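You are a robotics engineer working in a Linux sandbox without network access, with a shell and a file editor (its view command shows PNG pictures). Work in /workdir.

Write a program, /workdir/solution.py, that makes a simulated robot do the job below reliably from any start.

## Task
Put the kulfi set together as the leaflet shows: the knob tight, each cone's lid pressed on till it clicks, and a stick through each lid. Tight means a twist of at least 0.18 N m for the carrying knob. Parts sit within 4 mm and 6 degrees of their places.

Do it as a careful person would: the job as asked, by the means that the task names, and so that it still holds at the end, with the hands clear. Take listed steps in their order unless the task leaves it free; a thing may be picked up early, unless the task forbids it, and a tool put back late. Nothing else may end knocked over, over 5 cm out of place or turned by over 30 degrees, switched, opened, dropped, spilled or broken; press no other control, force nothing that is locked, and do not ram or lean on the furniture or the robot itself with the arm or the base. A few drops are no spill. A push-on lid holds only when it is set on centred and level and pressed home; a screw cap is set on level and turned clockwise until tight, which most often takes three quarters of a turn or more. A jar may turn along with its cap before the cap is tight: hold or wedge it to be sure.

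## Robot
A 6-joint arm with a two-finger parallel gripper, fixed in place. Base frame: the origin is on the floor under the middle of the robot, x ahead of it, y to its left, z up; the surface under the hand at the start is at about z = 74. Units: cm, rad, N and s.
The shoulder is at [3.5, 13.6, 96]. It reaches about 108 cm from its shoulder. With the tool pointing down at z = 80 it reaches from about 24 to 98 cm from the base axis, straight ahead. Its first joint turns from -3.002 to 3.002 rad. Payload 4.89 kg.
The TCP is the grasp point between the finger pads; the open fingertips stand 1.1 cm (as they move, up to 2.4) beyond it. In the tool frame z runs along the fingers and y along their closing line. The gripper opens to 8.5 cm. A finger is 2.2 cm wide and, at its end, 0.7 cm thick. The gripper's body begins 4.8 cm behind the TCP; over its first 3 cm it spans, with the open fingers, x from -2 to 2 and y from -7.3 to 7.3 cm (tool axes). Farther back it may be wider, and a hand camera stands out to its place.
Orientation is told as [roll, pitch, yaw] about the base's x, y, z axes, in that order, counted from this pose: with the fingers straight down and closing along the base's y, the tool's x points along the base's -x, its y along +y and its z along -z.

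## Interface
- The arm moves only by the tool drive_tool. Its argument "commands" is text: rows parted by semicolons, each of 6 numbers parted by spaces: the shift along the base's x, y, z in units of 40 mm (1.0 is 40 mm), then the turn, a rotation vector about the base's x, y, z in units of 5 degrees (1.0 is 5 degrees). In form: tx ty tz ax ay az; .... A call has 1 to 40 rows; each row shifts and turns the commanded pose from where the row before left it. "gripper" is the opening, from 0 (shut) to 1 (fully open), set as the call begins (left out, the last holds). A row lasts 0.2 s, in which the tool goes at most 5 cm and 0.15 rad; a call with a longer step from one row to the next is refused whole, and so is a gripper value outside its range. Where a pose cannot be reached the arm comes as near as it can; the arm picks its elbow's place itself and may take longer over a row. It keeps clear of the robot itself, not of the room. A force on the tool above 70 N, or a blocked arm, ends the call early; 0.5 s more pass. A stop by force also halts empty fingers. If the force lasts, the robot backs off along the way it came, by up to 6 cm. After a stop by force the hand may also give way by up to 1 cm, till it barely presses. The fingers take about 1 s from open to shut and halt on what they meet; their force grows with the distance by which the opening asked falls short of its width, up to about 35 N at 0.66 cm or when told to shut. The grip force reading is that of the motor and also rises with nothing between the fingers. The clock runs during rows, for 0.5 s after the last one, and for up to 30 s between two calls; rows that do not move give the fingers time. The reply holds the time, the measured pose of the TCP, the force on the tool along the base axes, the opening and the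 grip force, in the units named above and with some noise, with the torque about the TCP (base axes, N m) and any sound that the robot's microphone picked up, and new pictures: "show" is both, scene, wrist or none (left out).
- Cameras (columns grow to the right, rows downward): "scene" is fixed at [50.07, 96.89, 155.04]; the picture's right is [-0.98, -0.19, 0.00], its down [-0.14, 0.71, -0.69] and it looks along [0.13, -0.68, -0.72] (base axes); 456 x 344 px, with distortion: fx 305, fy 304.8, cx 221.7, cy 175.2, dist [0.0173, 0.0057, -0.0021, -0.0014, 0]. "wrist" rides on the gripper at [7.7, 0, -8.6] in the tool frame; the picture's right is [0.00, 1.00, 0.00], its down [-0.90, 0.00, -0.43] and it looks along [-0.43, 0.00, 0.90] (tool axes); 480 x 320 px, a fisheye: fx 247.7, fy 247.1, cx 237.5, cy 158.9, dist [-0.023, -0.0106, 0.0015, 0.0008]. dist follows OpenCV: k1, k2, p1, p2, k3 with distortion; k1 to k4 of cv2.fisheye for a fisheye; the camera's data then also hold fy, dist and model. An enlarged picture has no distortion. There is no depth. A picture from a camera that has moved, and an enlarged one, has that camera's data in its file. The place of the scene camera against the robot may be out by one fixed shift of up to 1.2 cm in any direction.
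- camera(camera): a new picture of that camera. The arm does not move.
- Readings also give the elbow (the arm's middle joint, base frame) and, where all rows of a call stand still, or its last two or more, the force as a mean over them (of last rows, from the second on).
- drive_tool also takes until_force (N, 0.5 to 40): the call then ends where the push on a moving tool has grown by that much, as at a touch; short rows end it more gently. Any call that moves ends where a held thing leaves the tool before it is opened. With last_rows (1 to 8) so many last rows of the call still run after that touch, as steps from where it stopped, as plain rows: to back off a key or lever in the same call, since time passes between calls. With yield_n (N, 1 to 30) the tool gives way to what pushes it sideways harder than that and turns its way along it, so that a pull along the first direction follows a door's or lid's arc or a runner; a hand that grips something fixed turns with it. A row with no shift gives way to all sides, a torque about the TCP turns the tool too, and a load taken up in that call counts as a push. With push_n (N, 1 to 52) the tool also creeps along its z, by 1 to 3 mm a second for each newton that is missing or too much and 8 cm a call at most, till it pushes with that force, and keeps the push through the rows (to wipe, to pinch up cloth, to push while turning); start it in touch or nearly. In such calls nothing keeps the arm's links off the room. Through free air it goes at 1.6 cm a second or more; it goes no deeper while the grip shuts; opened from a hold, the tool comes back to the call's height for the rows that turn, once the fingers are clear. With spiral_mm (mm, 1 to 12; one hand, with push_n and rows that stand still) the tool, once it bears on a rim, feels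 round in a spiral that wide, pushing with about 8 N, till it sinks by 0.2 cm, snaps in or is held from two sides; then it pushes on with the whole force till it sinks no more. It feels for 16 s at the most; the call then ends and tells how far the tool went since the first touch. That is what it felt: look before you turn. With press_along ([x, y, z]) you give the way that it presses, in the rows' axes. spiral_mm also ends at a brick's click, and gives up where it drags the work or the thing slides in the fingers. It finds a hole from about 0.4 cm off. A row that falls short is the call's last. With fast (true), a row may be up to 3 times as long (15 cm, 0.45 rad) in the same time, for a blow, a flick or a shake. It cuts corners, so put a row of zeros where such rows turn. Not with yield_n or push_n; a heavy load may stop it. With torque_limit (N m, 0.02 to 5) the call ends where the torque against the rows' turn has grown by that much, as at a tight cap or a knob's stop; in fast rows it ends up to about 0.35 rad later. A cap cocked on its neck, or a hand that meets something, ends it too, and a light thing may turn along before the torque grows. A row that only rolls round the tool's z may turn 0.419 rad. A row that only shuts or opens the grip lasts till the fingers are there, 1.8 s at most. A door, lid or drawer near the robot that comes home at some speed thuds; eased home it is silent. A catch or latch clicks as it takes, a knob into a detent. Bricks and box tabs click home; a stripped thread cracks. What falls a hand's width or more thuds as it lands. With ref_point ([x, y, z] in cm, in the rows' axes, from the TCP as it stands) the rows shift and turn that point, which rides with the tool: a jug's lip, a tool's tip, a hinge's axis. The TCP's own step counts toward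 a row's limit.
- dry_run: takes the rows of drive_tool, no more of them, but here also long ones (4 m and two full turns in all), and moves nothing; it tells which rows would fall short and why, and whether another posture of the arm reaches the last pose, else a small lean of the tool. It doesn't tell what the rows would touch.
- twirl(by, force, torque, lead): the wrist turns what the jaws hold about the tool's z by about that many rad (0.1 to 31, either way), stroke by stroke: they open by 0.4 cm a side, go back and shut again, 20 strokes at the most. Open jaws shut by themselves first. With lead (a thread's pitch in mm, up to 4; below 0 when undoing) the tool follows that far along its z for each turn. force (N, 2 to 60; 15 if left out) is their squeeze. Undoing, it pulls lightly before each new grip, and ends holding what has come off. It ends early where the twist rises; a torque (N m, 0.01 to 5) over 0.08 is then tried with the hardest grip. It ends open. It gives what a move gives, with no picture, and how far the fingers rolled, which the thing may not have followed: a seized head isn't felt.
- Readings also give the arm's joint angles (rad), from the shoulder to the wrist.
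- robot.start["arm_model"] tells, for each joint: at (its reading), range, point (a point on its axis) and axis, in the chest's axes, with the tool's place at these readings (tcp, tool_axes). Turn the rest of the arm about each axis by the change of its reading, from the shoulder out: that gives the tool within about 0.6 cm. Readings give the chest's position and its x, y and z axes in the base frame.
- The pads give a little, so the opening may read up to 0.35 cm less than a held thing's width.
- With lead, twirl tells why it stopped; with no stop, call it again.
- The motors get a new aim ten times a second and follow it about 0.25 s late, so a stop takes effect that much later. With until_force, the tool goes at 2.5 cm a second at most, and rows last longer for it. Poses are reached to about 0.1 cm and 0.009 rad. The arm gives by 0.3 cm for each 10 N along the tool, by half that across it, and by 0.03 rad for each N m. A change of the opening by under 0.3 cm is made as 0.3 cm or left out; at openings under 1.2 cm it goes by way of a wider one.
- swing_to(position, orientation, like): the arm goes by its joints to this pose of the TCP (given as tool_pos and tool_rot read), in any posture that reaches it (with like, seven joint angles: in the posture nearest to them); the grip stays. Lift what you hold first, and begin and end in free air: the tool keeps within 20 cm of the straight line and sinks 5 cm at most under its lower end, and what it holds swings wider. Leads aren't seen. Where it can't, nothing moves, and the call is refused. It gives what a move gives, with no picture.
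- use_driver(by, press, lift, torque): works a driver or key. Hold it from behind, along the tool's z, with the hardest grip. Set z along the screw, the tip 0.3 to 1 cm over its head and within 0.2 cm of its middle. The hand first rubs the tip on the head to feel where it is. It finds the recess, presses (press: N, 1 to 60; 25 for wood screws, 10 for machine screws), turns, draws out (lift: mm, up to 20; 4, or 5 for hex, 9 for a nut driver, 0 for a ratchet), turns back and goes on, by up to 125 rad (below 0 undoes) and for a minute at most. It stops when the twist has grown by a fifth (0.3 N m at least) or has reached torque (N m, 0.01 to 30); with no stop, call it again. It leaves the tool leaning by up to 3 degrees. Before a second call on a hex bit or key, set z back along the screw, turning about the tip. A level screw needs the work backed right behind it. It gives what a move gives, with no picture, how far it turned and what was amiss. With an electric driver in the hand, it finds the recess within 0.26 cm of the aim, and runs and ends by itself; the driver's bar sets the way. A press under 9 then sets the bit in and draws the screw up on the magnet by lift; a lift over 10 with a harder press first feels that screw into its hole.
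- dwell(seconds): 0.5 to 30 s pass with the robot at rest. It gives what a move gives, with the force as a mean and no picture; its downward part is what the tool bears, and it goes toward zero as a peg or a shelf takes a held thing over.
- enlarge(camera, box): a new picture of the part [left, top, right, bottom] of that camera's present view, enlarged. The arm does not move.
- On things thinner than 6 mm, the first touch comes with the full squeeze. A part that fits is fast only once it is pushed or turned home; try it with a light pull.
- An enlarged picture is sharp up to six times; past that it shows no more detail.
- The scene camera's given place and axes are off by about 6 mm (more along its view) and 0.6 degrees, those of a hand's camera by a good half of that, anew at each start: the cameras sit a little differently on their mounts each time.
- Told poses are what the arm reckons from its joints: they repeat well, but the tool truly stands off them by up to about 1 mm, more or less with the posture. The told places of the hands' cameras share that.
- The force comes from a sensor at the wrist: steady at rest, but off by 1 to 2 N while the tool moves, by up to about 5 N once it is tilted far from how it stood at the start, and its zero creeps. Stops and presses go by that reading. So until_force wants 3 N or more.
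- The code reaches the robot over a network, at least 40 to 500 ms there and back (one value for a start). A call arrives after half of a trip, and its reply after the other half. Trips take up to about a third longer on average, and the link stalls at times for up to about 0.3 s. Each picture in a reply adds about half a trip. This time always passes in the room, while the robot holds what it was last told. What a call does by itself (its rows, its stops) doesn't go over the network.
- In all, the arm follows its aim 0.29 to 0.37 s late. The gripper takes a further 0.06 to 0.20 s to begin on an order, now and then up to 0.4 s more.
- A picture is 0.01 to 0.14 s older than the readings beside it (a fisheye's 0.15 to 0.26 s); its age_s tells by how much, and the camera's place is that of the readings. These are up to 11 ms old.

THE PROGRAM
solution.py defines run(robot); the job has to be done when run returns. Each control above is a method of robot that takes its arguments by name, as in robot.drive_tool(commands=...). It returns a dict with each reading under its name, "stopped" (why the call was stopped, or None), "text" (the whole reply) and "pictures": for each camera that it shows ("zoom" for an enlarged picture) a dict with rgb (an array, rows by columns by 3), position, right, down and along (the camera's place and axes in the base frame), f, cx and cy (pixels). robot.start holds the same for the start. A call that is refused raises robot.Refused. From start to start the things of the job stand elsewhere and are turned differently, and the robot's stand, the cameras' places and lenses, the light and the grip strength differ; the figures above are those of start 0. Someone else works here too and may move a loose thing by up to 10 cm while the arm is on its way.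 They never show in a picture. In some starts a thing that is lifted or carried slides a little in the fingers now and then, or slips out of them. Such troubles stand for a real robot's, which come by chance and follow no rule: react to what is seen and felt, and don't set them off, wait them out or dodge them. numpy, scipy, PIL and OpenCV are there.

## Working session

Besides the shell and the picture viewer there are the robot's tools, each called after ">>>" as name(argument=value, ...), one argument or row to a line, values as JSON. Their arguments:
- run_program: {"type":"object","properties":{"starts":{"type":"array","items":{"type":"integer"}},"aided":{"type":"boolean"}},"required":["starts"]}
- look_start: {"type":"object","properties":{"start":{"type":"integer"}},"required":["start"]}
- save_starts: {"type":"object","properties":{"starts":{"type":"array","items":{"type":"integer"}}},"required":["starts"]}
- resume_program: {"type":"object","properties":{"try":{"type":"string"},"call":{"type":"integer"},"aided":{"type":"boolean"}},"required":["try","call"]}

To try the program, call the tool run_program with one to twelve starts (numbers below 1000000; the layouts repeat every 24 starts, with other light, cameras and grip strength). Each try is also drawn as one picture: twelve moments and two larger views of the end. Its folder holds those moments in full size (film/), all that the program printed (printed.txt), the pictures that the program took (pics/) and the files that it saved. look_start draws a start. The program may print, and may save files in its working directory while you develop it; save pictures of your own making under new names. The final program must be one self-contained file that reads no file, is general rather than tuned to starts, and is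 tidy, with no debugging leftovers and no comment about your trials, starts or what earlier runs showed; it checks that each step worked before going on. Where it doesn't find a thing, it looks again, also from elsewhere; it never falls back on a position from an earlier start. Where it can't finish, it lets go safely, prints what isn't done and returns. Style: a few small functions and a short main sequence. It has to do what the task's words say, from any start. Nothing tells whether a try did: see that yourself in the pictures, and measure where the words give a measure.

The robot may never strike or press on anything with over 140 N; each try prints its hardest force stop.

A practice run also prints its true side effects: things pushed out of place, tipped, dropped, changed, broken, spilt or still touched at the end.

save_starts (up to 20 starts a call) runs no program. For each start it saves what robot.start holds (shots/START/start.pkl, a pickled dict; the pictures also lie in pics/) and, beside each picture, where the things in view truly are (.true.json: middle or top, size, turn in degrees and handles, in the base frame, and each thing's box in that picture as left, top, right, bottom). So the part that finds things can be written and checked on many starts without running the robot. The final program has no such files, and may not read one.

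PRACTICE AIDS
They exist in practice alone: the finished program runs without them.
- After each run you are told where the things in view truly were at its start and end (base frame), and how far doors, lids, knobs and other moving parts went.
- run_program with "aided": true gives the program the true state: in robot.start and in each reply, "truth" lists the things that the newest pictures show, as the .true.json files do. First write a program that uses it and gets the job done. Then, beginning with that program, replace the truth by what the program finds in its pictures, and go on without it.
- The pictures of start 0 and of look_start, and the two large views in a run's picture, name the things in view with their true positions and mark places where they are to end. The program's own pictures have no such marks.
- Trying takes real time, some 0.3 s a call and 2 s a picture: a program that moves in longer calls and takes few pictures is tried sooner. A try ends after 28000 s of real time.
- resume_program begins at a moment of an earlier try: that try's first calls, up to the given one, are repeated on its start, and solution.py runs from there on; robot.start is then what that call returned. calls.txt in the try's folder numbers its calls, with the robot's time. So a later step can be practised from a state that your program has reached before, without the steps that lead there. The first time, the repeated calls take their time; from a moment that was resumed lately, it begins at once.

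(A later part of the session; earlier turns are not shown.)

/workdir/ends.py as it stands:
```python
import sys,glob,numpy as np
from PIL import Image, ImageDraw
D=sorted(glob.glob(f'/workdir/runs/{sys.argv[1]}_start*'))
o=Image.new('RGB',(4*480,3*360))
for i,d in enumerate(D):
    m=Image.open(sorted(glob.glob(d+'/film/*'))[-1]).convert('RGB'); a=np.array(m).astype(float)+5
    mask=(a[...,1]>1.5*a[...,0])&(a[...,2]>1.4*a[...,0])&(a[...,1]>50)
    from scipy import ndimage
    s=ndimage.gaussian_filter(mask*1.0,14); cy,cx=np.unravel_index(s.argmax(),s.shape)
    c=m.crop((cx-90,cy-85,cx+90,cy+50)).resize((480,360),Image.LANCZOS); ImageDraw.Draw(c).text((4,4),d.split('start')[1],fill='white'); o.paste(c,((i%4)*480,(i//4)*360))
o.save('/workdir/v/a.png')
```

>>> run_program(
  starts=[113,114,115,116,117,118,119,120,121,122,123,124],
)

```text
start 113: the program ran to its end; ended at 1159 s after 527 calls; force stops 0; side effects: none; picture: runs/051_start113/film.png
truly, at the start (base frame, cm): carrier base middle [78.3, 29.6, 79.1], turned 5.0 degrees; cone rack middle [78.8, 73.7, 77.9], turned -83.0 degrees; kulfi cone middle [62.6, 38.1, 78.1], turned -158.0 degrees; bamboo stick middle [77.0, 56.2, 81.5], turned -113.0 degrees; kulfi cone middle [80.3, 14.1, 78.1], turned -13.0 degrees; bamboo stick middle [75.4, 52.5, 81.5], turned -113.0 degrees; kulfi cone middle [91.3, -1.7, 78.1], turned 88.0 degrees; bamboo stick middle [73.8, 48.8, 81.5], turned -113.0 degrees; kulfi cone middle [59.6, 25.3, 78.1], turned 96.0 degrees; bamboo stick middle [80.6, 55.1, 81.5], turned -113.0 degrees; kulfi cone middle [85.1, 6.6, 78.1], turned 178.0 degrees; bamboo stick middle [78.9, 51.0, 81.5], turned -113.0 degrees; kulfi cone middle [82.6, -5.2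, 78.1], turned -101.0 degrees; bamboo stick middle [77.5, 47.7, 81.5], turned -113.0 degrees; carrying knob middle [55.2, 45.6, 75.5], turned 31.0 degrees; cone lid middle [80.1, -15.2, 75.0], turned -48.0 degrees
truly, at the end (base frame, cm): carrier base middle [78.3, 29.6, 79.1], turned 5.0 degrees; cone rack middle [78.2, 29.7, 78.9], turned -175.0 degrees; kulfi cone middle [77.8, 34.1, 79.1], turned -120.0 degrees; bamboo stick middle [71.6, 33.6, 82.4], turned -93.0 degrees; kulfi cone middle [72.5, 24.8, 79.1], turned -6.0 degrees; bamboo stick middle [72.6, 24.8, 82.4], turned -107.0 degrees; kulfi cone middle [84.0, 34.7, 79.1], turned 122.0 degrees; bamboo stick middle [78.6, 25.3, 82.4], turned -35.0 degrees; kulfi cone middle [78.6, 25.4, 79.1], turned 162.0 degrees; bamboo stick middle [84.1, 34.7, 82.4], turned -113.0 degrees; kulfi cone middle [71.7, 33.6, 79.1], turned -162.0 degrees; bamboo stick middle [84.8, 25.9, 82.4], turned -129.0 degrees; kulfi cone middle [84.8, 25.9, 79.1], turned -81.0 degrees; bamboo stick middle [77.8, 34.1, 82.4], turned -79.0 degrees; carrying knob middle [78.3, 29.6, 84.4], turned 13.0 degrees; cone lid middle [71.7, 33.6, 83.4], turned -11.0 degrees
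The kulfi set is put together.

start 114: the program ran to its end; ended at 1157 s after 507 calls; force stops 0; side effects: none; picture: runs/051_start114/film.png
truly, at the start (base frame, cm): carrier base middle [63.1, 18.8, 79.1], turned -85.0 degrees; cone rack middle [60.8, 58.0, 77.9], turned 174.0 degrees; kulfi cone middle [74.4, -0.7, 78.1], turned 115.0 degrees; bamboo stick middle [77.4, 42.5, 81.5], turned -65.0 degrees; kulfi cone middle [71.2, -11.5, 78.1], turned -74.0 degrees; bamboo stick middle [79.1, 38.9, 81.5], turned -65.0 degrees; kulfi cone middle [81.1, -1.4, 78.1], turned 175.0 degrees; bamboo stick middle [80.8, 35.3, 81.5], turned -65.0 degrees; kulfi cone middle [78.9, 21.5, 78.1], turned 61.0 degrees; bamboo stick middle [80.7, 44.5, 81.5], turned -65.0 degrees; kulfi cone middle [89.2, -9.4, 78.1], turned 43.0 degrees; bamboo stick middle [82.5, 40.5, 81.5], turned -65.0 degrees; kulfi cone middle [67.5, -22.0, 78.1], turned 28.0 degrees; bamboo stick middle [84.1, 37.3, 81.5], turned -65.0 degrees; carrying knob middle [50.6, 35.1, 75.5], turned -48.0 degrees; cone lid middle [65.3, -0.6, 75.0], turned -92.0 degrees
truly, at the end (base frame, cm): carrier base middle [63.1, 18.8, 79.1], turned -85.0 degrees; cone rack middle [63.1, 18.9, 78.9], turned 95.0 degrees; kulfi cone middle [68.1, 13.0, 79.1], turned 79.0 degrees; bamboo stick middle [68.1, 13.0, 82.4], turned -86.0 degrees; kulfi cone middle [58.8, 18.4, 79.1], turned -56.0 degrees; bamboo stick middle [58.8, 18.4, 82.4], turned -41.0 degrees; kulfi cone middle [67.0, 25.4, 79.1], turned -104.0 degrees; bamboo stick middle [67.6, 19.2, 82.4], turned -108.0 degrees; kulfi cone middle [59.2, 12.3, 79.1], turned 111.0 degrees; bamboo stick middle [58.2, 24.7,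 82.4], turned -85.0 degrees; kulfi cone middle [58.2, 24.6, 79.1], turned 12.0 degrees; bamboo stick middle [59.3, 12.3, 82.4], turned -18.0 degrees; kulfi cone middle [67.6, 19.2, 79.1], turned 61.0 degrees; bamboo stick middle [67.0, 25.4, 82.4], turned -17.0 degrees; carrying knob middle [63.1, 18.8, 84.4], turned -87.0 degrees; cone lid middle [59.2, 12.3, 83.4], turned -74.0 degrees
The kulfi set is put together.

start 115: the program ran to its end; ended at 1528 s after 638 calls; force stops 1, the hardest at 78 N; side effects: none; picture: runs/051_start115/film.png
truly, at the start (base frame, cm): carrier base middle [59.6, 21.9, 79.1], turned 0.0 degrees; cone rack middle [55.5, 44.2, 77.9], turned 23.0 degrees; kulfi cone middle [55.7, -27.4, 78.1], turned 70.0 degrees; bamboo stick middle [74.4, 29.5, 81.5], turned -63.0 degrees; kulfi cone middle [76.4, 11.2, 78.1], turned 128.0 degrees; bamboo stick middle [76.2, 25.9, 81.5], turned -63.0 degrees; kulfi cone middle [91.8, -26.1, 78.1], turned 91.0 degrees; bamboo stick middle [78.0, 22.4, 81.5], turned -63.0 degrees; kulfi cone middle [91.1, 13.8, 78.1], turned -68.0 degrees; bamboo stick middle [77.6, 31.6, 81.5], turned -63.0 degrees; kulfi cone middle [82.3, -18.5, 78.1], turned 51.0 degrees; bamboo stick middle [79.6, 27.6, 81.5], turned -63.0 degrees; kulfi cone middle [90.0, -5.7, 78.1], turned 40.0 degrees; bamboo stick middle [81.2, 24.5, 81.5], turned -63.0 degrees; carrying knob middle [74.0, 63.8, 75.5], turned 10.0 degrees; cone lid middle [58.5, 5.7, 75.0], turned -56.0 degrees
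truly, at the end (base frame, cm): carrier base middle [59.6, 22.0, 79.1], turned 0.0 degrees; cone rack middle [59.6, 21.9, 78.9], turned 0.0 degrees; kulfi cone middle [59.6, 17.6, 79.1], turned -86.0 degrees; bamboo stick middle [59.6, 17.6, 82.4], turned -62.0 degrees; kulfi cone middle [59.6, 26.4, 79.1], turned -160.0 degrees; bamboo stick middle [59.5, 26.4, 82.4], turned 27.0 degrees; kulfi cone middle [65.8, 26.4, 79.1], turned 127.0 degrees; bamboo stick middle [53.4, 17.5, 82.4], turned -66.0 degrees; kulfi cone middle [53.4, 26.4, 79.1], turned -50.0 degrees; bamboo stick middle [65.9, 17.6, 82.4], turned -21.0 degrees; kulfi cone middle [53.5, 17.5, 79.1], turned 75.0 degrees; bamboo stick middle [53.4, 26.4, 82.4], turned -7.0 degrees; kulfi cone middle [65.9, 17.7, 79.1], turned 53.0 degrees; bamboo stick middle [65.7, 26.4, 82.4], turned -52.0 degrees; carrying knob middle [59.6, 22.0, 84.4], turned -19.0 degrees; cone lid middle [59.6, 26.4, 83.4], turned 19.0 degrees
cone: stopped in row 15: the held thing left the tool; the commanded pose is now the measured one
stick: stopped in row 5: the held thing left the tool; the commanded pose is now the measured one
The kulfi set is put together.

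start 116: the program ran to its end; ended at 1431 s after 591 calls; force stops 0; side effects: none; picture: runs/051_start116/film.png
truly, at the start (base frame, cm): carrier base middle [58.4, 17.4, 79.1], turned 1.0 degrees; cone rack middle [53.4, 41.3, 77.9], turned -83.0 degrees; kulfi cone middle [48.8, -3.3, 78.1], turned 51.0 degrees; bamboo stick middle [76.0, 47.8, 81.5], turned -85.0 degrees; kulfi cone middle [58.7, -17.5, 78.1], turned 72.0 degrees; bamboo stick middle [76.3, 43.8, 81.5], turned -85.0 degrees; kulfi cone middle [74.5, 5.4, 78.1], turned 6.0 degrees; bamboo stick middle [76.6, 39.8, 81.5], turned -85.0 degrees; kulfi cone middle [79.6, -27.4, 78.1], turned -41.0 degrees; bamboo stick middle [79.7, 48.5, 81.5], turned -85.0 degrees; kulfi cone middle [95.5, -4.9, 78.1], turned -132.0 degrees; bamboo stick middle [80.1, 44.1, 81.5], turned -85.0 degrees; kulfi cone middle [43.6, -16.5, 78.1], turned 90.0 degrees; bamboo stick middle [80.4, 40.6, 81.5], turned -85.0 degrees; carrying knob middle [90.6, 52.5, 75.5], turned 163.0 degrees; cone lid middle [57.6, -7.9, 75.0], turned -156.0 degrees
truly, at the end (base frame, cm): carrier base middle [58.4, 17.4, 79.1], turned 1.0 degrees; cone rack middle [58.4, 17.4, 78.9], turned -179.0 degrees; kulfi cone middle [58.5, 13.0, 79.1], turned 5.0 degrees; bamboo stick middle [52.1, 21.8, 82.4], turned -96.0 degrees; kulfi cone middle [64.5, 21.8, 79.1], turned 126.0 degrees; bamboo stick middle [58.5, 13.0, 82.4], turned 152.0 degrees; kulfi cone middle [52.1, 21.8, 79.1], turned 22.0 degrees; bamboo stick middle [58.3, 21.9, 82.4], turned -61.0 degrees; kulfi cone middle [64.7, 13.1, 79.1], turned -16.0 degrees; bamboo stick middle [52.3, 12.9, 82.4], turned -112.0 degrees; kulfi cone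 middle [52.3, 12.9, 79.1], turned -118.0 degrees; bamboo stick middle [64.7, 13.1, 82.4], turned -154.0 degrees; kulfi cone middle [58.3, 21.8, 79.1], turned -150.0 degrees; bamboo stick middle [64.5, 21.8, 82.4], turned -156.0 degrees; carrying knob middle [58.4, 17.4, 84.4], turned 145.0 degrees; cone lid middle [58.3, 21.8, 83.4], turned -62.0 degrees
rack: the rack is not where it was expected
The kulfi set is put together.

start 117: the program ran to its end; ended at 1416 s after 529 calls; force stops 0; side effects: none; picture: runs/051_start117/film.png
truly, at the start (base frame, cm): carrier base middle [64.1, 38.6, 79.1], turned 78.0 degrees; cone rack middle [51.8, 74.5, 77.9], turned 19.0 degrees; kulfi cone middle [59.3, 20.6, 78.1], turned -15.0 degrees; bamboo stick middle [85.9, 57.1, 81.5], turned -115.0 degrees; kulfi cone middle [80.8, 25.9, 78.1], turned -1.0 degrees; bamboo stick middle [84.2, 53.5, 81.5], turned -115.0 degrees; kulfi cone middle [68.3, -17.0, 78.1], turned 64.0 degrees; bamboo stick middle [82.5, 49.9, 81.5], turned -115.0 degrees; kulfi cone middle [81.6, 14.3, 78.1], turned 7.0 degrees; kulfi cone middle [81.8, 34.1, 78.1], turned -86.0 degrees; bamboo stick middle [87.6, 51.9, 81.5], turned -115.0 degrees; kulfi cone middle [93.2, -8.1, 78.1], turned -41.0 degrees; bamboo stick middle [86.1, 48.6, 81.5], turned -115.0 degrees; carrying knob middle [49.8, 31.4, 75.5], turned 58.0 degrees; cone lid middle [51.6, 19.4, 75.0], turned -169.0 degrees; cone lid middle [89.6, 0.6, 75.0], turned -14.0 degrees
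truly, at the end (base frame, cm): carrier base middle [64.1, 38.6, 79.1], turned 78.0 degrees; cone rack middle [64.1, 38.6, 78.9], turned 78.0 degrees; kulfi cone middle [68.4, 37.7, 79.1], turned -13.0 degrees; bamboo stick middle [58.5, 33.7, 82.4], turned -112.0 degrees; kulfi cone middle [69.8, 43.8, 79.1], turned 35.0 degrees; bamboo stick middle [67.2, 31.7, 82.4], turned -117.0 degrees; bamboo stick middle [68.5, 37.7, 82.4], turned -132.0 degrees; kulfi cone middle [67.1, 31.7, 79.1], turned 71.0 degrees; bamboo stick middle [61.2, 45.7, 82.4], turned -116.0 degrees; kulfi cone middle [58.5, 33.6, 79.1], turned -56.0 degrees; bamboo stick middle [69.7, 43.8, 82.4], turned -151.0 degrees; kulfi cone middle [61.2, 45.7, 79.1], turned 37.0 degrees; bamboo stick middle [59.7, 39.6, 82.4], turned -169.0 degrees; carrying knob middle [64.1, 38.6, 84.4], turned 47.0 degrees; cone lid middle [67.1, 31.7, 83.4], turned -142.0 degrees; cone lid middle [61.2, 45.7, 83.4], turned 35.0 degrees
The kulfi set is put together.

start 118: the program ran to its end; ended at 1122 s after 515 calls; force stops 0; side effects: none; picture: runs/051_start118/film.png
truly, at the start (base frame, cm): carrier base middle [66.0, 25.4, 79.1], turned -81.0 degrees; cone rack middle [81.3, 66.3, 77.9], turned 31.0 degrees; kulfi cone middle [46.0, 24.2, 78.1], turned 104.0 degrees; bamboo stick middle [75.9, 49.1, 81.5], turned -100.0 degrees; kulfi cone middle [45.5, 17.2, 78.1], turned 78.0 degrees; bamboo stick middle [75.1, 45.2, 81.5], turned -100.0 degrees; kulfi cone middle [88.3, -7.2, 78.1], turned -36.0 degrees; bamboo stick middle [74.4, 41.3, 81.5], turned -100.0 degrees; kulfi cone middle [77.7, -5.9, 78.1], turned -29.0 degrees; bamboo stick middle [79.7, 48.9,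 81.5], turned -100.0 degrees; kulfi cone middle [53.5, 6.0, 78.1], turned -15.0 degrees; bamboo stick middle [78.9, 44.5, 81.5], turned -100.0 degrees; kulfi cone middle [92.1, 3.6, 78.1], turned 149.0 degrees; bamboo stick middle [78.2, 41.0, 81.5], turned -100.0 degrees; carrying knob middle [54.8, 54.7, 75.5], turned -158.0 degrees; cone lid middle [66.5, 2.6, 75.0], turned 166.0 degrees
truly, at the end (base frame, cm): carrier base middle [66.0, 25.4, 79.1], turned -81.0 degrees; cone rack middle [66.0, 25.3, 78.9], turned 98.0 degrees; bamboo stick middle [62.7, 18.7, 82.4], turned -82.0 degrees; kulfi cone middle [70.4, 26.0, 79.1], turned 41.0 degrees; bamboo stick middle [71.3, 19.9, 82.4], turned -106.0 degrees; bamboo stick middle [70.5, 26.1, 82.4], turned -108.0 degrees; kulfi cone middle [69.4, 32.2, 79.1], turned 55.0 degrees; bamboo stick middle [60.8, 30.9, 82.4], turned -91.0 degrees; kulfi cone middle [71.3, 19.9, 79.1], turned -52.0 degrees; bamboo stick middle [69.4, 32.2, 82.4], turned -131.0 degrees; kulfi cone middle [60.7, 30.8, 79.1], turned -125.0 degrees; carrying knob middle [66.0, 25.4, 84.4], turned 151.0 degrees; cone lid middle [61.7, 24.7, 83.4], turned -166.0 degrees; cone lid middle [71.3, 19.9, 83.4], turned -173.0 degrees; cone lid middle [70.4, 26.0, 83.4], turned -27.0 degrees; cone lid middle [60.7, 30.8, 83.4], turned 112.0 degrees
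The kulfi set is put together.

start 119: the program ran to its end; ended at 1336 s after 513 calls; force stops 0; side effects: none; picture: runs/051_start119/film.png
truly, at the start (base frame, cm): carrier base middle [72.3, 13.3, 79.1], turned -92.0 degrees; cone rack middle [61.0, 43.6, 77.9], turned -121.0 degrees; kulfi cone middle [87.7, -2.2, 78.1], turned 61.0 degrees; bamboo stick middle [90.8, 41.0, 81.5], turned -110.0 degrees; kulfi cone middle [51.8, -7.7, 78.1], turned -13.0 degrees; bamboo stick middle [89.4, 37.2, 81.5], turned -110.0 degrees; kulfi cone middle [95.9, -11.4, 78.1], turned 60.0 degrees; bamboo stick middle [88.1, 33.5, 81.5], turned -110.0 degrees; kulfi cone middle [92.6, 24.1, 78.1], turned 83.0 degrees; bamboo stick middle [94.5, 40.1, 81.5], turned -110.0 degrees; kulfi cone middle [79.0, -19.9, 78.1], turned -148.0 degrees; bamboo stick middle [93.0, 35.9, 81.5], turned -110.0 degrees; kulfi cone middle [90.4, -26.6, 78.1], turned -123.0 degrees; bamboo stick middle [91.8, 32.6, 81.5], turned -110.0 degrees; carrying knob middle [64.9, 65.8, 75.5], turned -12.0 degrees; cone lid middle [50.4, 2.6, 75.0], turned -91.0 degrees
truly, at the end (base frame, cm): carrier base middle [72.3, 13.3, 79.1], turned -93.0 degrees; cone rack middle [72.2, 13.3, 78.9], turned -92.0 degrees; kulfi cone middle [76.4, 6.9, 79.1], turned 11.0 degrees; bamboo stick middle [67.7, 7.3, 82.4], turned -114.0 degrees; kulfi cone middle [76.6, 13.1, 79.1], turned 13.0 degrees; bamboo stick middle [67.9, 13.4, 82.4], turned -136.0 degrees; kulfi cone middle [68.1, 19.6, 79.1], turned 11.0 degrees; bamboo stick middle [76.6, 13.1, 82.4], turned -137.0 degrees; kulfi cone middle [67.7, 7.3, 79.1], turned 141.0 degrees; bamboo stick middle [68.1,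 19.6, 82.4], turned -102.0 degrees; kulfi cone middle [67.9, 13.4, 79.1], turned -123.0 degrees; bamboo stick middle [77.0, 19.3, 82.4], turned -135.0 degrees; kulfi cone middle [77.0, 19.4, 79.1], turned -36.0 degrees; bamboo stick middle [76.4, 7.0, 82.4], turned -160.0 degrees; carrying knob middle [72.3, 13.3, 84.4], turned -72.0 degrees; cone lid middle [76.6, 13.1, 83.4], turned -79.0 degrees
The kulfi set is put together.

start 120: the program ran to its end; ended at 1346 s after 521 calls; force stops 0; side effects: none; picture: runs/051_start120/film.png
truly, at the start (base frame, cm): carrier base middle [53.9, 18.4, 79.1], turned -26.0 degrees; cone rack middle [55.6, 46.0, 77.9], turned 57.0 degrees; kulfi cone middle [90.2, 13.7, 78.1], turned 38.0 degrees; bamboo stick middle [87.5, 39.2, 81.5], turned -80.0 degrees; kulfi cone middle [96.6, -6.9, 78.1], turned 161.0 degrees; bamboo stick middle [88.2, 35.2, 81.5], turned -80.0 degrees; kulfi cone middle [68.0, -4.9, 78.1], turned -83.0 degrees; bamboo stick middle [88.9, 31.3, 81.5], turned -80.0 degrees; kulfi cone middle [64.4, -19.4, 78.1], turned -141.0 degrees; bamboo stick middle [91.2, 40.2, 81.5], turned -80.0 degrees; kulfi cone middle [81.2, 32.7, 78.1], turned 102.0 degrees; kulfi cone middle [74.1, -23.6, 78.1], turned -57.0 degrees; bamboo stick middle [92.5, 32.3, 81.5], turned -80.0 degrees; carrying knob middle [55.3, 68.1, 75.5], turned 107.0 degrees; cone lid middle [56.1, -5.2, 75.0], turned 153.0 degrees; cone lid middle [75.8, 21.0, 75.0], turned -172.0 degrees
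truly, at the end (base frame, cm): carrier base middle [53.9, 18.4, 79.1], turned -26.0 degrees; cone rack middle [54.0, 18.5, 78.9], turned -25.0 degrees; kulfi cone middle [57.8, 11.8, 79.1], turned 29.0 degrees; bamboo stick middle [61.5, 19.8, 82.4], turned -89.0 degrees; kulfi cone middle [46.6, 17.2, 79.1], turned -179.0 degrees; bamboo stick middle [52.2, 14.4, 82.4], turned 0.0 degrees; kulfi cone middle [52.2, 14.5, 79.1], turned -23.0 degrees; bamboo stick middle [55.9, 22.5, 82.4], turned -85.0 degrees; kulfi cone middle [55.9, 22.5, 79.1], turned -61.0 degrees; bamboo stick middle [46.5, 17.2, 82.4], turned -86.0 degrees; kulfi cone middle [50.3, 25.1, 79.1], turned 76.0 degrees; bamboo stick middle [57.8, 11.8, 82.4], turned -152.0 degrees; kulfi cone middle [61.5, 19.8, 79.1], turned -26.0 degrees; bamboo stick middle [50.3, 25.0, 82.4], turned -133.0 degrees; carrying knob middle [53.9, 18.4, 84.4], turned 55.0 degrees; cone lid middle [55.9, 22.5, 83.4], turned -143.0 degrees
The kulfi set is put together.

start 121: the program ran to its end; ended at 1351 s after 611 calls; force stops 0; side effects: none; picture: runs/051_start121/film.png
truly, at the start (base frame, cm): carrier base middle [62.7, 28.2, 79.1], turned -88.0 degrees; cone rack middle [56.8, 57.6, 77.9], turned -3.0 degrees; kulfi cone middle [71.5, 10.7, 78.1], turned -5.0 degrees; bamboo stick middle [79.5, 50.5, 81.5], turned -119.0 degrees; kulfi cone middle [78.3, 3.1, 78.1], turned -171.0 degrees; bamboo stick middle [77.5, 47.0, 81.5], turned -119.0 degrees; kulfi cone middle [86.7, -2.9, 78.1], turned 33.0 degrees; bamboo stick middle [75.6, 43.5, 81.5], turned -119.0 degrees; kulfi cone middle [77.4, 30.4, 78.1], turned 27.0 degrees; bamboo stick middle [83.0, 49.0, 81.5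], turned -119.0 degrees; kulfi cone middle [83.0, 19.5, 78.1], turned -100.0 degrees; bamboo stick middle [80.8, 45.2, 81.5], turned -119.0 degrees; kulfi cone middle [69.6, -17.8, 78.1], turned -33.0 degrees; bamboo stick middle [79.1, 42.0, 81.5], turned -119.0 degrees; carrying knob middle [49.3, 43.2, 75.5], turned -167.0 degrees; cone lid middle [54.9, -13.2, 75.0], turned 99.0 degrees
truly, at the end (base frame, cm): carrier base middle [62.7, 28.2, 79.1], turned -88.0 degrees; cone rack middle [62.8, 28.3, 78.9], turned -88.0 degrees; kulfi cone middle [58.4, 28.1, 79.1], turned 11.0 degrees; bamboo stick middle [58.7, 21.9, 82.4], turned -158.0 degrees; kulfi cone middle [67.4, 22.2, 79.1], turned 144.0 degrees; bamboo stick middle [67.4, 22.2, 82.4], turned 136.0 degrees; kulfi cone middle [58.1, 34.3, 79.1], turned 126.0 degrees; bamboo stick middle [67.3, 28.4, 82.4], turned -93.0 degrees; kulfi cone middle [67.0, 34.7, 79.1], turned 78.0 degrees; bamboo stick middle [58.1, 34.3, 82.4], turned -108.0 degrees; kulfi cone middle [58.6, 21.9, 79.1], turned -35.0 degrees; bamboo stick middle [66.9, 34.6, 82.4], turned -120.0 degrees; kulfi cone middle [67.2, 28.4, 79.1], turned 11.0 degrees; bamboo stick middle [58.4, 28.1, 82.4], turned -138.0 degrees; carrying knob middle [62.7, 28.2, 84.4], turned 111.0 degrees; cone lid middle [67.0, 34.7, 83.4], turned 163.0 degrees
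knob: the knob is not where it was expected
stick: stopped in row 5: the held thing left the tool; the commanded pose is now the measured one
The kulfi set is put together.

start 122: the program ran to its end; ended at 1186 s after 505 calls; force stops 0; side effects: none; picture: runs/051_start122/film.png
truly, at the start (base frame, cm): carrier base middle [45.8, 31.1, 79.1], turned 176.0 degrees; cone rack middle [64.4, 54.7, 77.9], turned 88.0 degrees; kulfi cone middle [88.9, -2.0, 78.1], turned -80.0 degrees; bamboo stick middle [80.9, 53.9, 81.5], turned -95.0 degrees; kulfi cone middle [70.2, 1.3, 78.1], turned 150.0 degrees; bamboo stick middle [80.6, 49.9, 81.5], turned -95.0 degrees; kulfi cone middle [85.9, 26.4, 78.1], turned 90.0 degrees; bamboo stick middle [80.2, 45.9, 81.5], turned -95.0 degrees; kulfi cone middle [67.7, 20.7, 78.1], turned 74.0 degrees; bamboo stick middle [84.7, 54.0, 81.5], turned -95.0 degrees; kulfi cone middle [76.1, 24.7, 78.1], turned -12.0 degrees; bamboo stick middle [84.4, 49.5, 81.5], turned -95.0 degrees; kulfi cone middle [78.9, 4.9, 78.1], turned -118.0 degrees; bamboo stick middle [84.1, 46.0, 81.5], turned -95.0 degrees; carrying knob middle [52.6, 52.6, 75.5], turned 146.0 degrees; cone lid middle [59.7, -14.1, 75.0], turned 124.0 degrees
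truly, at the end (base frame, cm): carrier base middle [45.8, 31.1, 79.1], turned 176.0 degrees; cone rack middle [45.7, 31.2, 78.9], turned -4.0 degrees; kulfi cone middle [39.9, 36.0, 79.1], turned -56.0 degrees; bamboo stick middle [51.6, 26.3, 82.4], turned -100.0 degrees; kulfi cone middle [45.5, 26.8, 79.1], turned -128.0 degrees; bamboo stick middle [46.1, 35.5, 82.4], turned -69.0 degrees; kulfi cone middle [52.3, 35.1, 79.1], turned 100.0 degrees; bamboo stick middle [45.4, 26.8, 82.4], turned -39.0 degrees; kulfi cone middle [46.2, 35.5, 79.1], turned 131.0 degrees; bamboo stick middle [52.3, 35.0, 82.4], turned -89.0 degrees; kulfi cone middle [51.7, 26.3, 79.1], turned -15.0 degrees; bamboo stick middle [39.9, 36.0, 82.4], turned -114.0 degrees; kulfi cone middle [39.3, 27.2, 79.1], turned -77.0 degrees; bamboo stick middle [39.3, 27.2, 82.4], turned -129.0 degrees; carrying knob middle [45.8, 31.1, 84.4], turned 133.0 degrees; cone lid middle [51.7, 26.3, 83.4], turned 168.0 degrees
The kulfi set is put together.

start 123: the program ran to its end; ended at 1453 s after 580 calls; force stops 0; side effects: none; picture: runs/051_start123/film.png
truly, at the start (base frame, cm): carrier base middle [66.4, 17.2, 79.1], turned 88.0 degrees; cone rack middle [56.0, 45.0, 77.9], turned -95.0 degrees; kulfi cone middle [75.1, 33.6, 78.1], turned -117.0 degrees; bamboo stick middle [71.7, 57.3, 81.5], turned -97.0 degrees; kulfi cone middle [45.6, 1.1, 78.1], turned -115.0 degrees; bamboo stick middle [71.2, 53.3, 81.5], turned -97.0 degrees; kulfi cone middle [38.0, -8.4, 78.1], turned -58.0 degrees; bamboo stick middle [70.7, 49.3, 81.5], turned -97.0 degrees; kulfi cone middle [67.0, -21.2, 78.1], turned 71.0 degrees; bamboo stick middle [75.5, 57.2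, 81.5], turned -97.0 degrees; kulfi cone middle [52.2, 12.7, 78.1], turned 128.0 degrees; bamboo stick middle [75.0, 52.8, 81.5], turned -97.0 degrees; kulfi cone middle [85.4, -5.1, 78.1], turned 38.0 degrees; bamboo stick middle [74.6, 49.3, 81.5], turned -97.0 degrees; carrying knob middle [81.8, 63.9, 75.5], turned 60.0 degrees; cone lid middle [58.8, -3.5, 75.0], turned -64.0 degrees
truly, at the end (base frame, cm): carrier base middle [66.4, 17.2, 79.1], turned 88.0 degrees; cone rack middle [66.4, 17.2, 78.9], turned -92.0 degrees; kulfi cone middle [61.8, 11.1, 79.1], turned -74.0 degrees; bamboo stick middle [61.9, 11.1, 82.4], turned -116.0 degrees; kulfi cone middle [62.0, 17.3, 79.1], turned -102.0 degrees; bamboo stick middle [70.6, 10.8, 82.4], turned -135.0 degrees; kulfi cone middle [70.8, 17.0, 79.1], turned -30.0 degrees; bamboo stick middle [70.9, 17.0, 82.4], turned -137.0 degrees; kulfi cone middle [71.0, 23.2, 79.1], turned 160.0 degrees; bamboo stick middle [62.3, 23.6, 82.4], turned -99.0 degrees; kulfi cone middle [70.7, 10.8, 79.1], turned 67.0 degrees; bamboo stick middle [71.1, 23.3, 82.4], turned -121.0 degrees; kulfi cone middle [62.3, 23.6, 79.1], turned 124.0 degrees; bamboo stick middle [61.9, 17.3, 82.4], turned -161.0 degrees; carrying knob middle [66.4, 17.2, 84.4], turned 42.0 degrees; cone lid middle [70.7, 10.8, 83.4], turned -51.0 degrees
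lid: stopped in row 11: the held thing left the tool; the commanded pose is now the measured one
The kulfi set is put together.

start 124: the program ran to its end; ended at 1297 s after 530 calls; force stops 0; side effects: none; picture: runs/051_start124/film.png
truly, at the start (base frame, cm): carrier base middle [82.2, 28.3, 79.1], turned -97.0 degrees; cone rack middle [57.6, 49.9, 77.9], turned 36.0 degrees; kulfi cone middle [66.9, 15.2, 78.1], turned -92.0 degrees; bamboo stick middle [85.4, 53.7, 81.5], turned -111.0 degrees; kulfi cone middle [54.6, -9.8, 78.1], turned 106.0 degrees; bamboo stick middle [84.0, 50.0, 81.5], turned -111.0 degrees; kulfi cone middle [83.6, -16.3, 78.1], turned -170.0 degrees; bamboo stick middle [82.6, 46.3, 81.5], turned -111.0 degrees; kulfi cone middle [76.3, 4.1, 78.1], turned 179.0 degrees; bamboo stick middle [89.1, 52.8, 81.5], turned -111.0 degrees; kulfi cone middle [72.3, -3.7, 78.1], turned 116.0 degrees; bamboo stick middle [87.5, 48.7, 81.5], turned -111.0 degrees; kulfi cone middle [72.4, -12.1, 78.1], turned -48.0 degrees; bamboo stick middle [86.3, 45.3, 81.5], turned -111.0 degrees; carrying knob middle [65.6, 69.6, 75.5], turned -146.0 degrees; cone lid middle [44.2, 5.4, 75.0], turned 65.0 degrees
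truly, at the end (base frame, cm): carrier base middle [82.2, 28.3, 79.1], turned -97.0 degrees; cone rack middle [82.2, 28.3, 78.9], turned 82.0 degrees; kulfi cone middle [77.8, 28.9, 79.1], turned -84.0 degrees; bamboo stick middle [77.0, 22.8, 82.4], turned -128.0 degrees; kulfi cone middle [86.6, 27.8, 79.1], turned 141.0 degrees; bamboo stick middle [85.7, 21.6, 82.4], turned -128.0 degrees; kulfi cone middle [78.6, 35.1, 79.1], turned -89.0 degrees; bamboo stick middle [86.6, 27.8, 82.4], turned -127.0 degrees; kulfi cone middle [77.0, 22.8, 79.1], turned -127.0 degrees; bamboo stick middle [78.7, 35.1, 82.4], turned -112.0 degrees; kulfi cone middle [85.7, 21.6, 79.1], turned -160.0 degrees; bamboo stick middle [87.4, 33.9, 82.4], turned -148.0 degrees; kulfi cone middle [87.4, 34.0, 79.1], turned 22.0 degrees; bamboo stick middle [77.8, 28.9, 82.4], turned -167.0 degrees; carrying knob middle [82.2, 28.3, 84.4], turned 154.0 degrees; cone lid middle [86.6, 27.8, 83.4], turned 86.0 degrees
The kulfi set is put together.
```

```bash
cd /workdir; python3 ends.py 051; awk 'NF>4' runs/051_start115/calls.txt | head -30; cat runs/051_start115/printed.txt | cut -c1-200; cmp solution.py runs/051_start115/solution.py && echo same
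```

```text
cone: stopped in row 15: the held thing left the tool; the commanded pose is now the measured one
stick: stopped in row 5: the held thing left the tool; the commanded pose is now the measured one
The kulfi set is put together.
same
```

View /workdir/v/a.png

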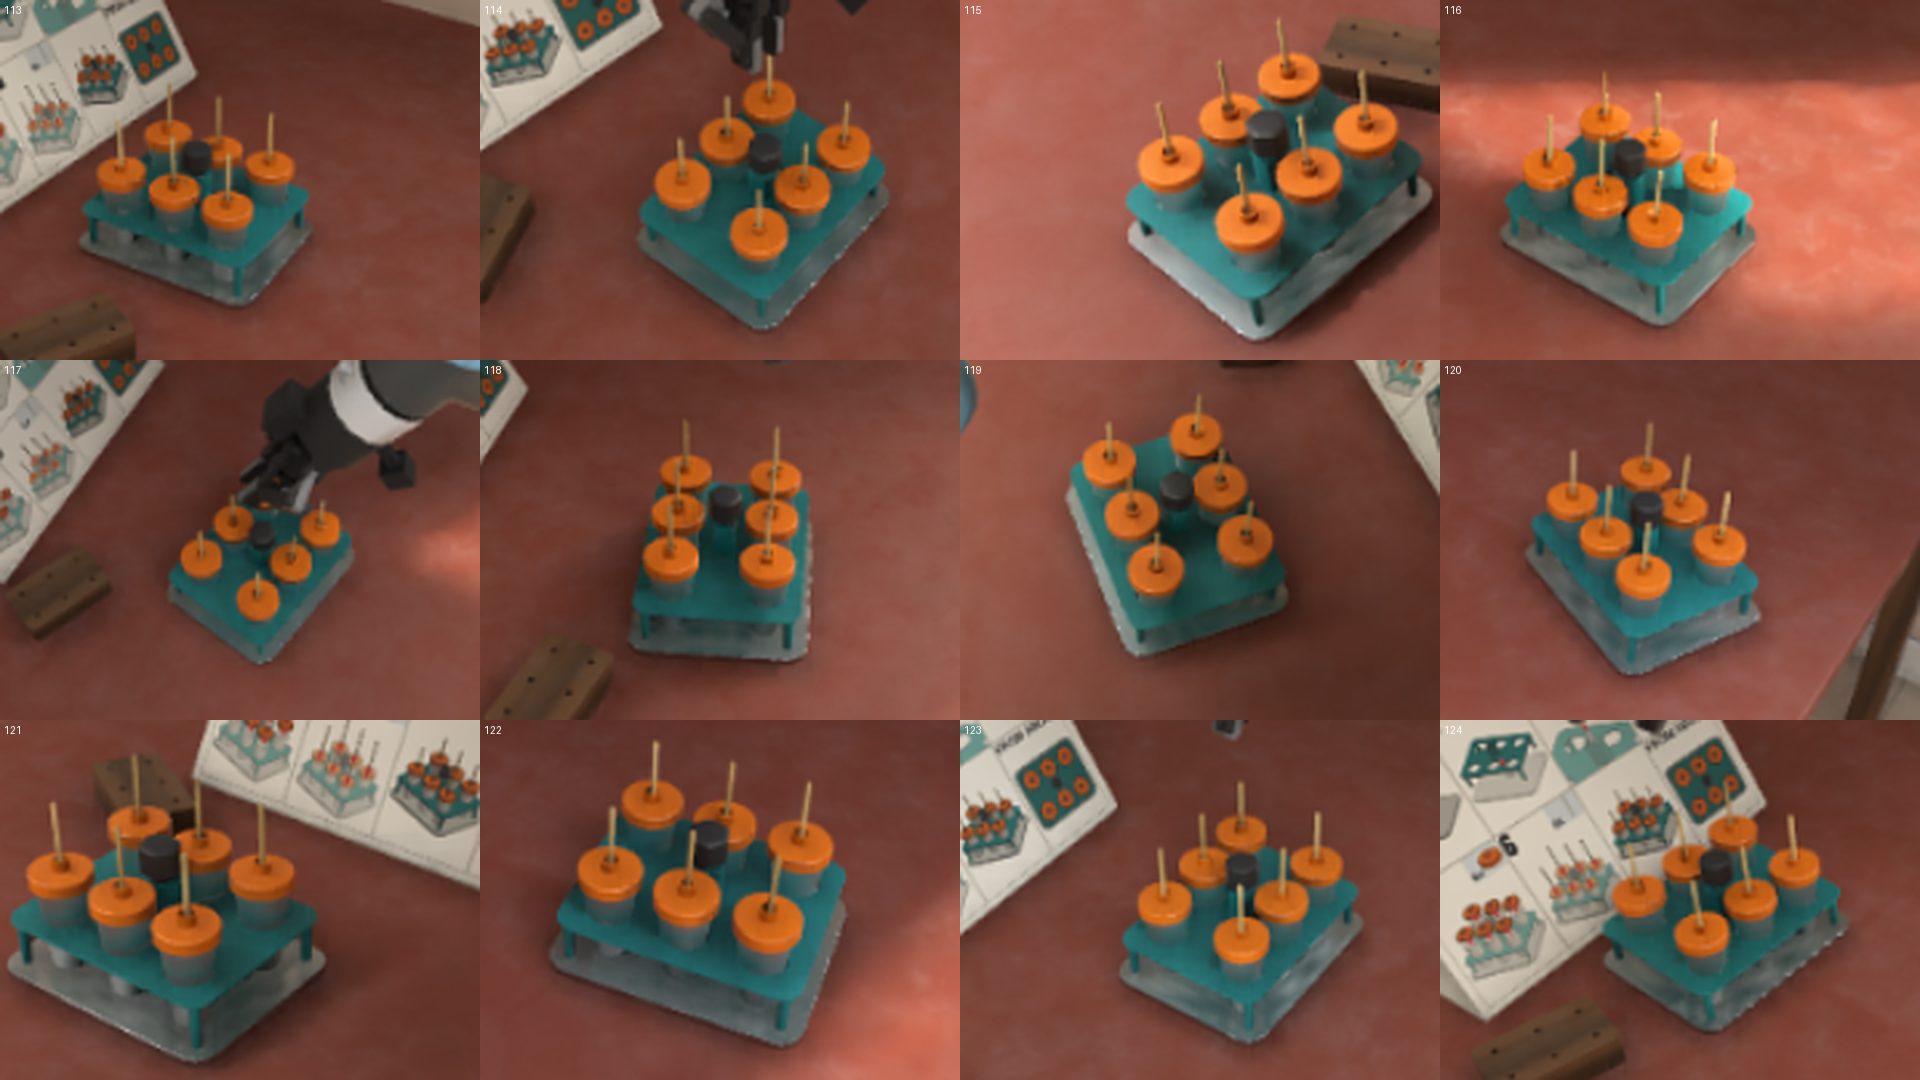

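View /workdir/runs/051_start115/film.png

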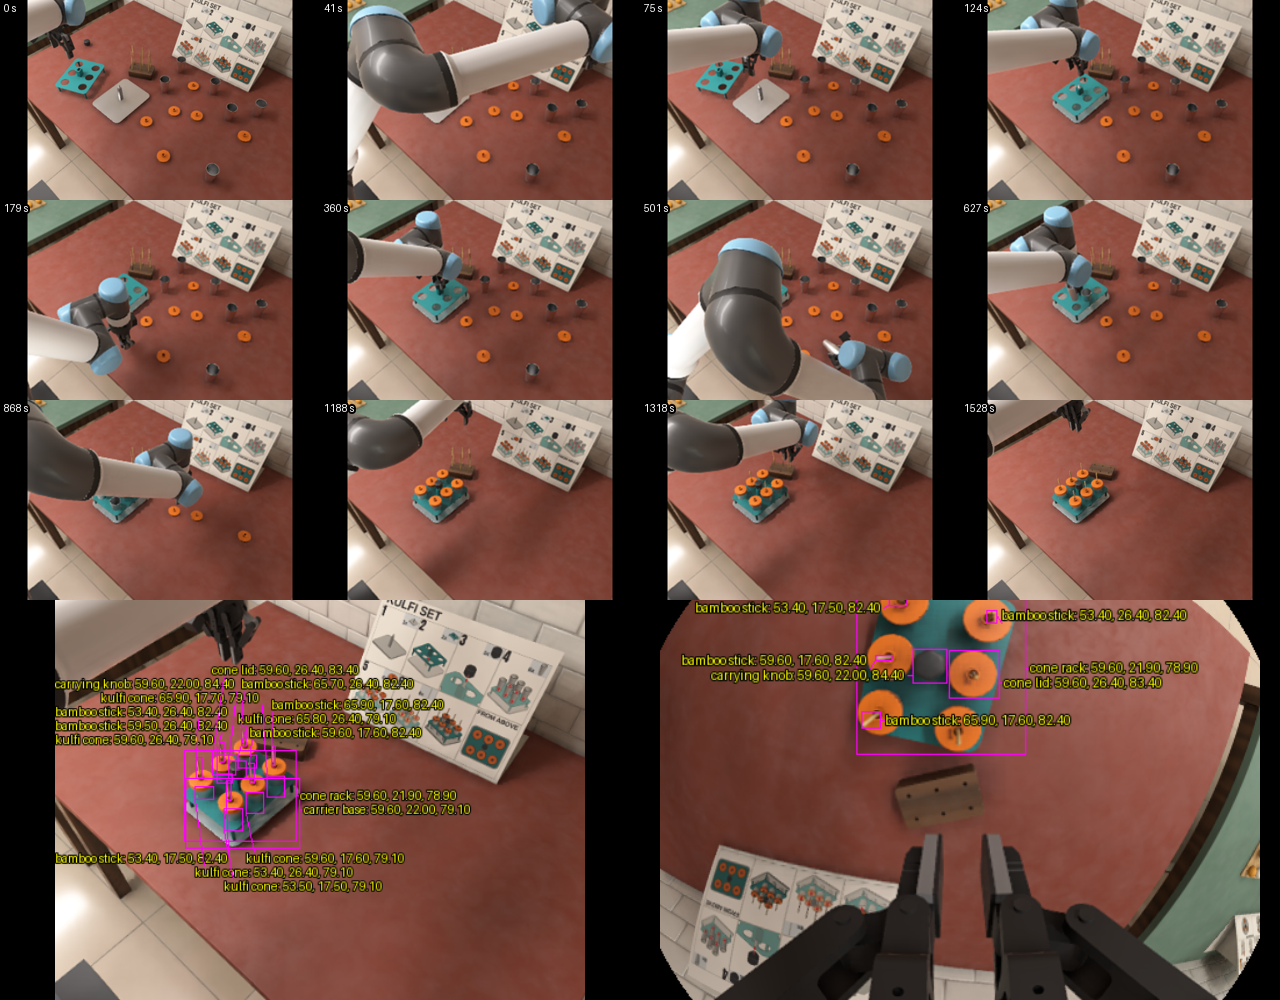

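```bash
cd /workdir && cat src_v6/*.py | cmp - solution.py && echo same_as_v6 && cmp solution.py runs/051_*/solution.py && echo same_as_run051; python3 -m py_compile solution.py && echo compiles; grep -nE "open\(|pickle|truth|imwrite|\.save\(" solution.py; wc -l solution.py
```

```text
same_as_v6
compiles
1232 solution.pycmp: invalid --ignore-initial value ‘runs/051_start114/solution.py’
cmp: Try 'cmp --help' for more information.
```

```bash
cd /workdir && for f in runs/051_*/solution.py; do cmp -s solution.py "$f" && echo "same $f" || echo "DIFF $f"; done; for d in runs/051_*; do echo "== $d"; cat $d/printed.txt | tail -8; done
```

```text
same runs/051_start113/solution.py
same runs/051_start114/solution.py
same runs/051_start115/solution.py
same runs/051_start116/solution.py
same runs/051_start117/solution.py
same runs/051_start118/solution.py
same runs/051_start119/solution.py
same runs/051_start120/solution.py
same runs/051_start121/solution.py
same runs/051_start122/solution.py
same runs/051_start123/solution.py
same runs/051_start124/solution.py
== runs/051_start113
The kulfi set is put together.
== runs/051_start114
The kulfi set is put together.
== runs/051_start115
cone: stopped in row 15: the held thing left the tool; the commanded pose is now the measured one
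stick: stopped in row 5: the held thing left the tool; the commanded pose is now the measured one
The kulfi set is put together.
== runs/051_start116
rack: the rack is not where it was expected
The kulfi set is put together.
== runs/051_start117
The kulfi set is put together.
== runs/051_start118
The kulfi set is put together.
== runs/051_start119
The kulfi set is put together.
== runs/051_start120
The kulfi set is put together.
== runs/051_start121
knob: the knob is not where it was expected
stick: stopped in row 5: the held thing left the tool; the commanded pose is now the measured one
The kulfi set is put together.
== runs/051_start122
The kulfi set is put together.
== runs/051_start123
lid: stopped in row 11: the held thing left the tool; the commanded pose is now the measured one
The kulfi set is put together.
== runs/051_start124
The kulfi set is put together.
```

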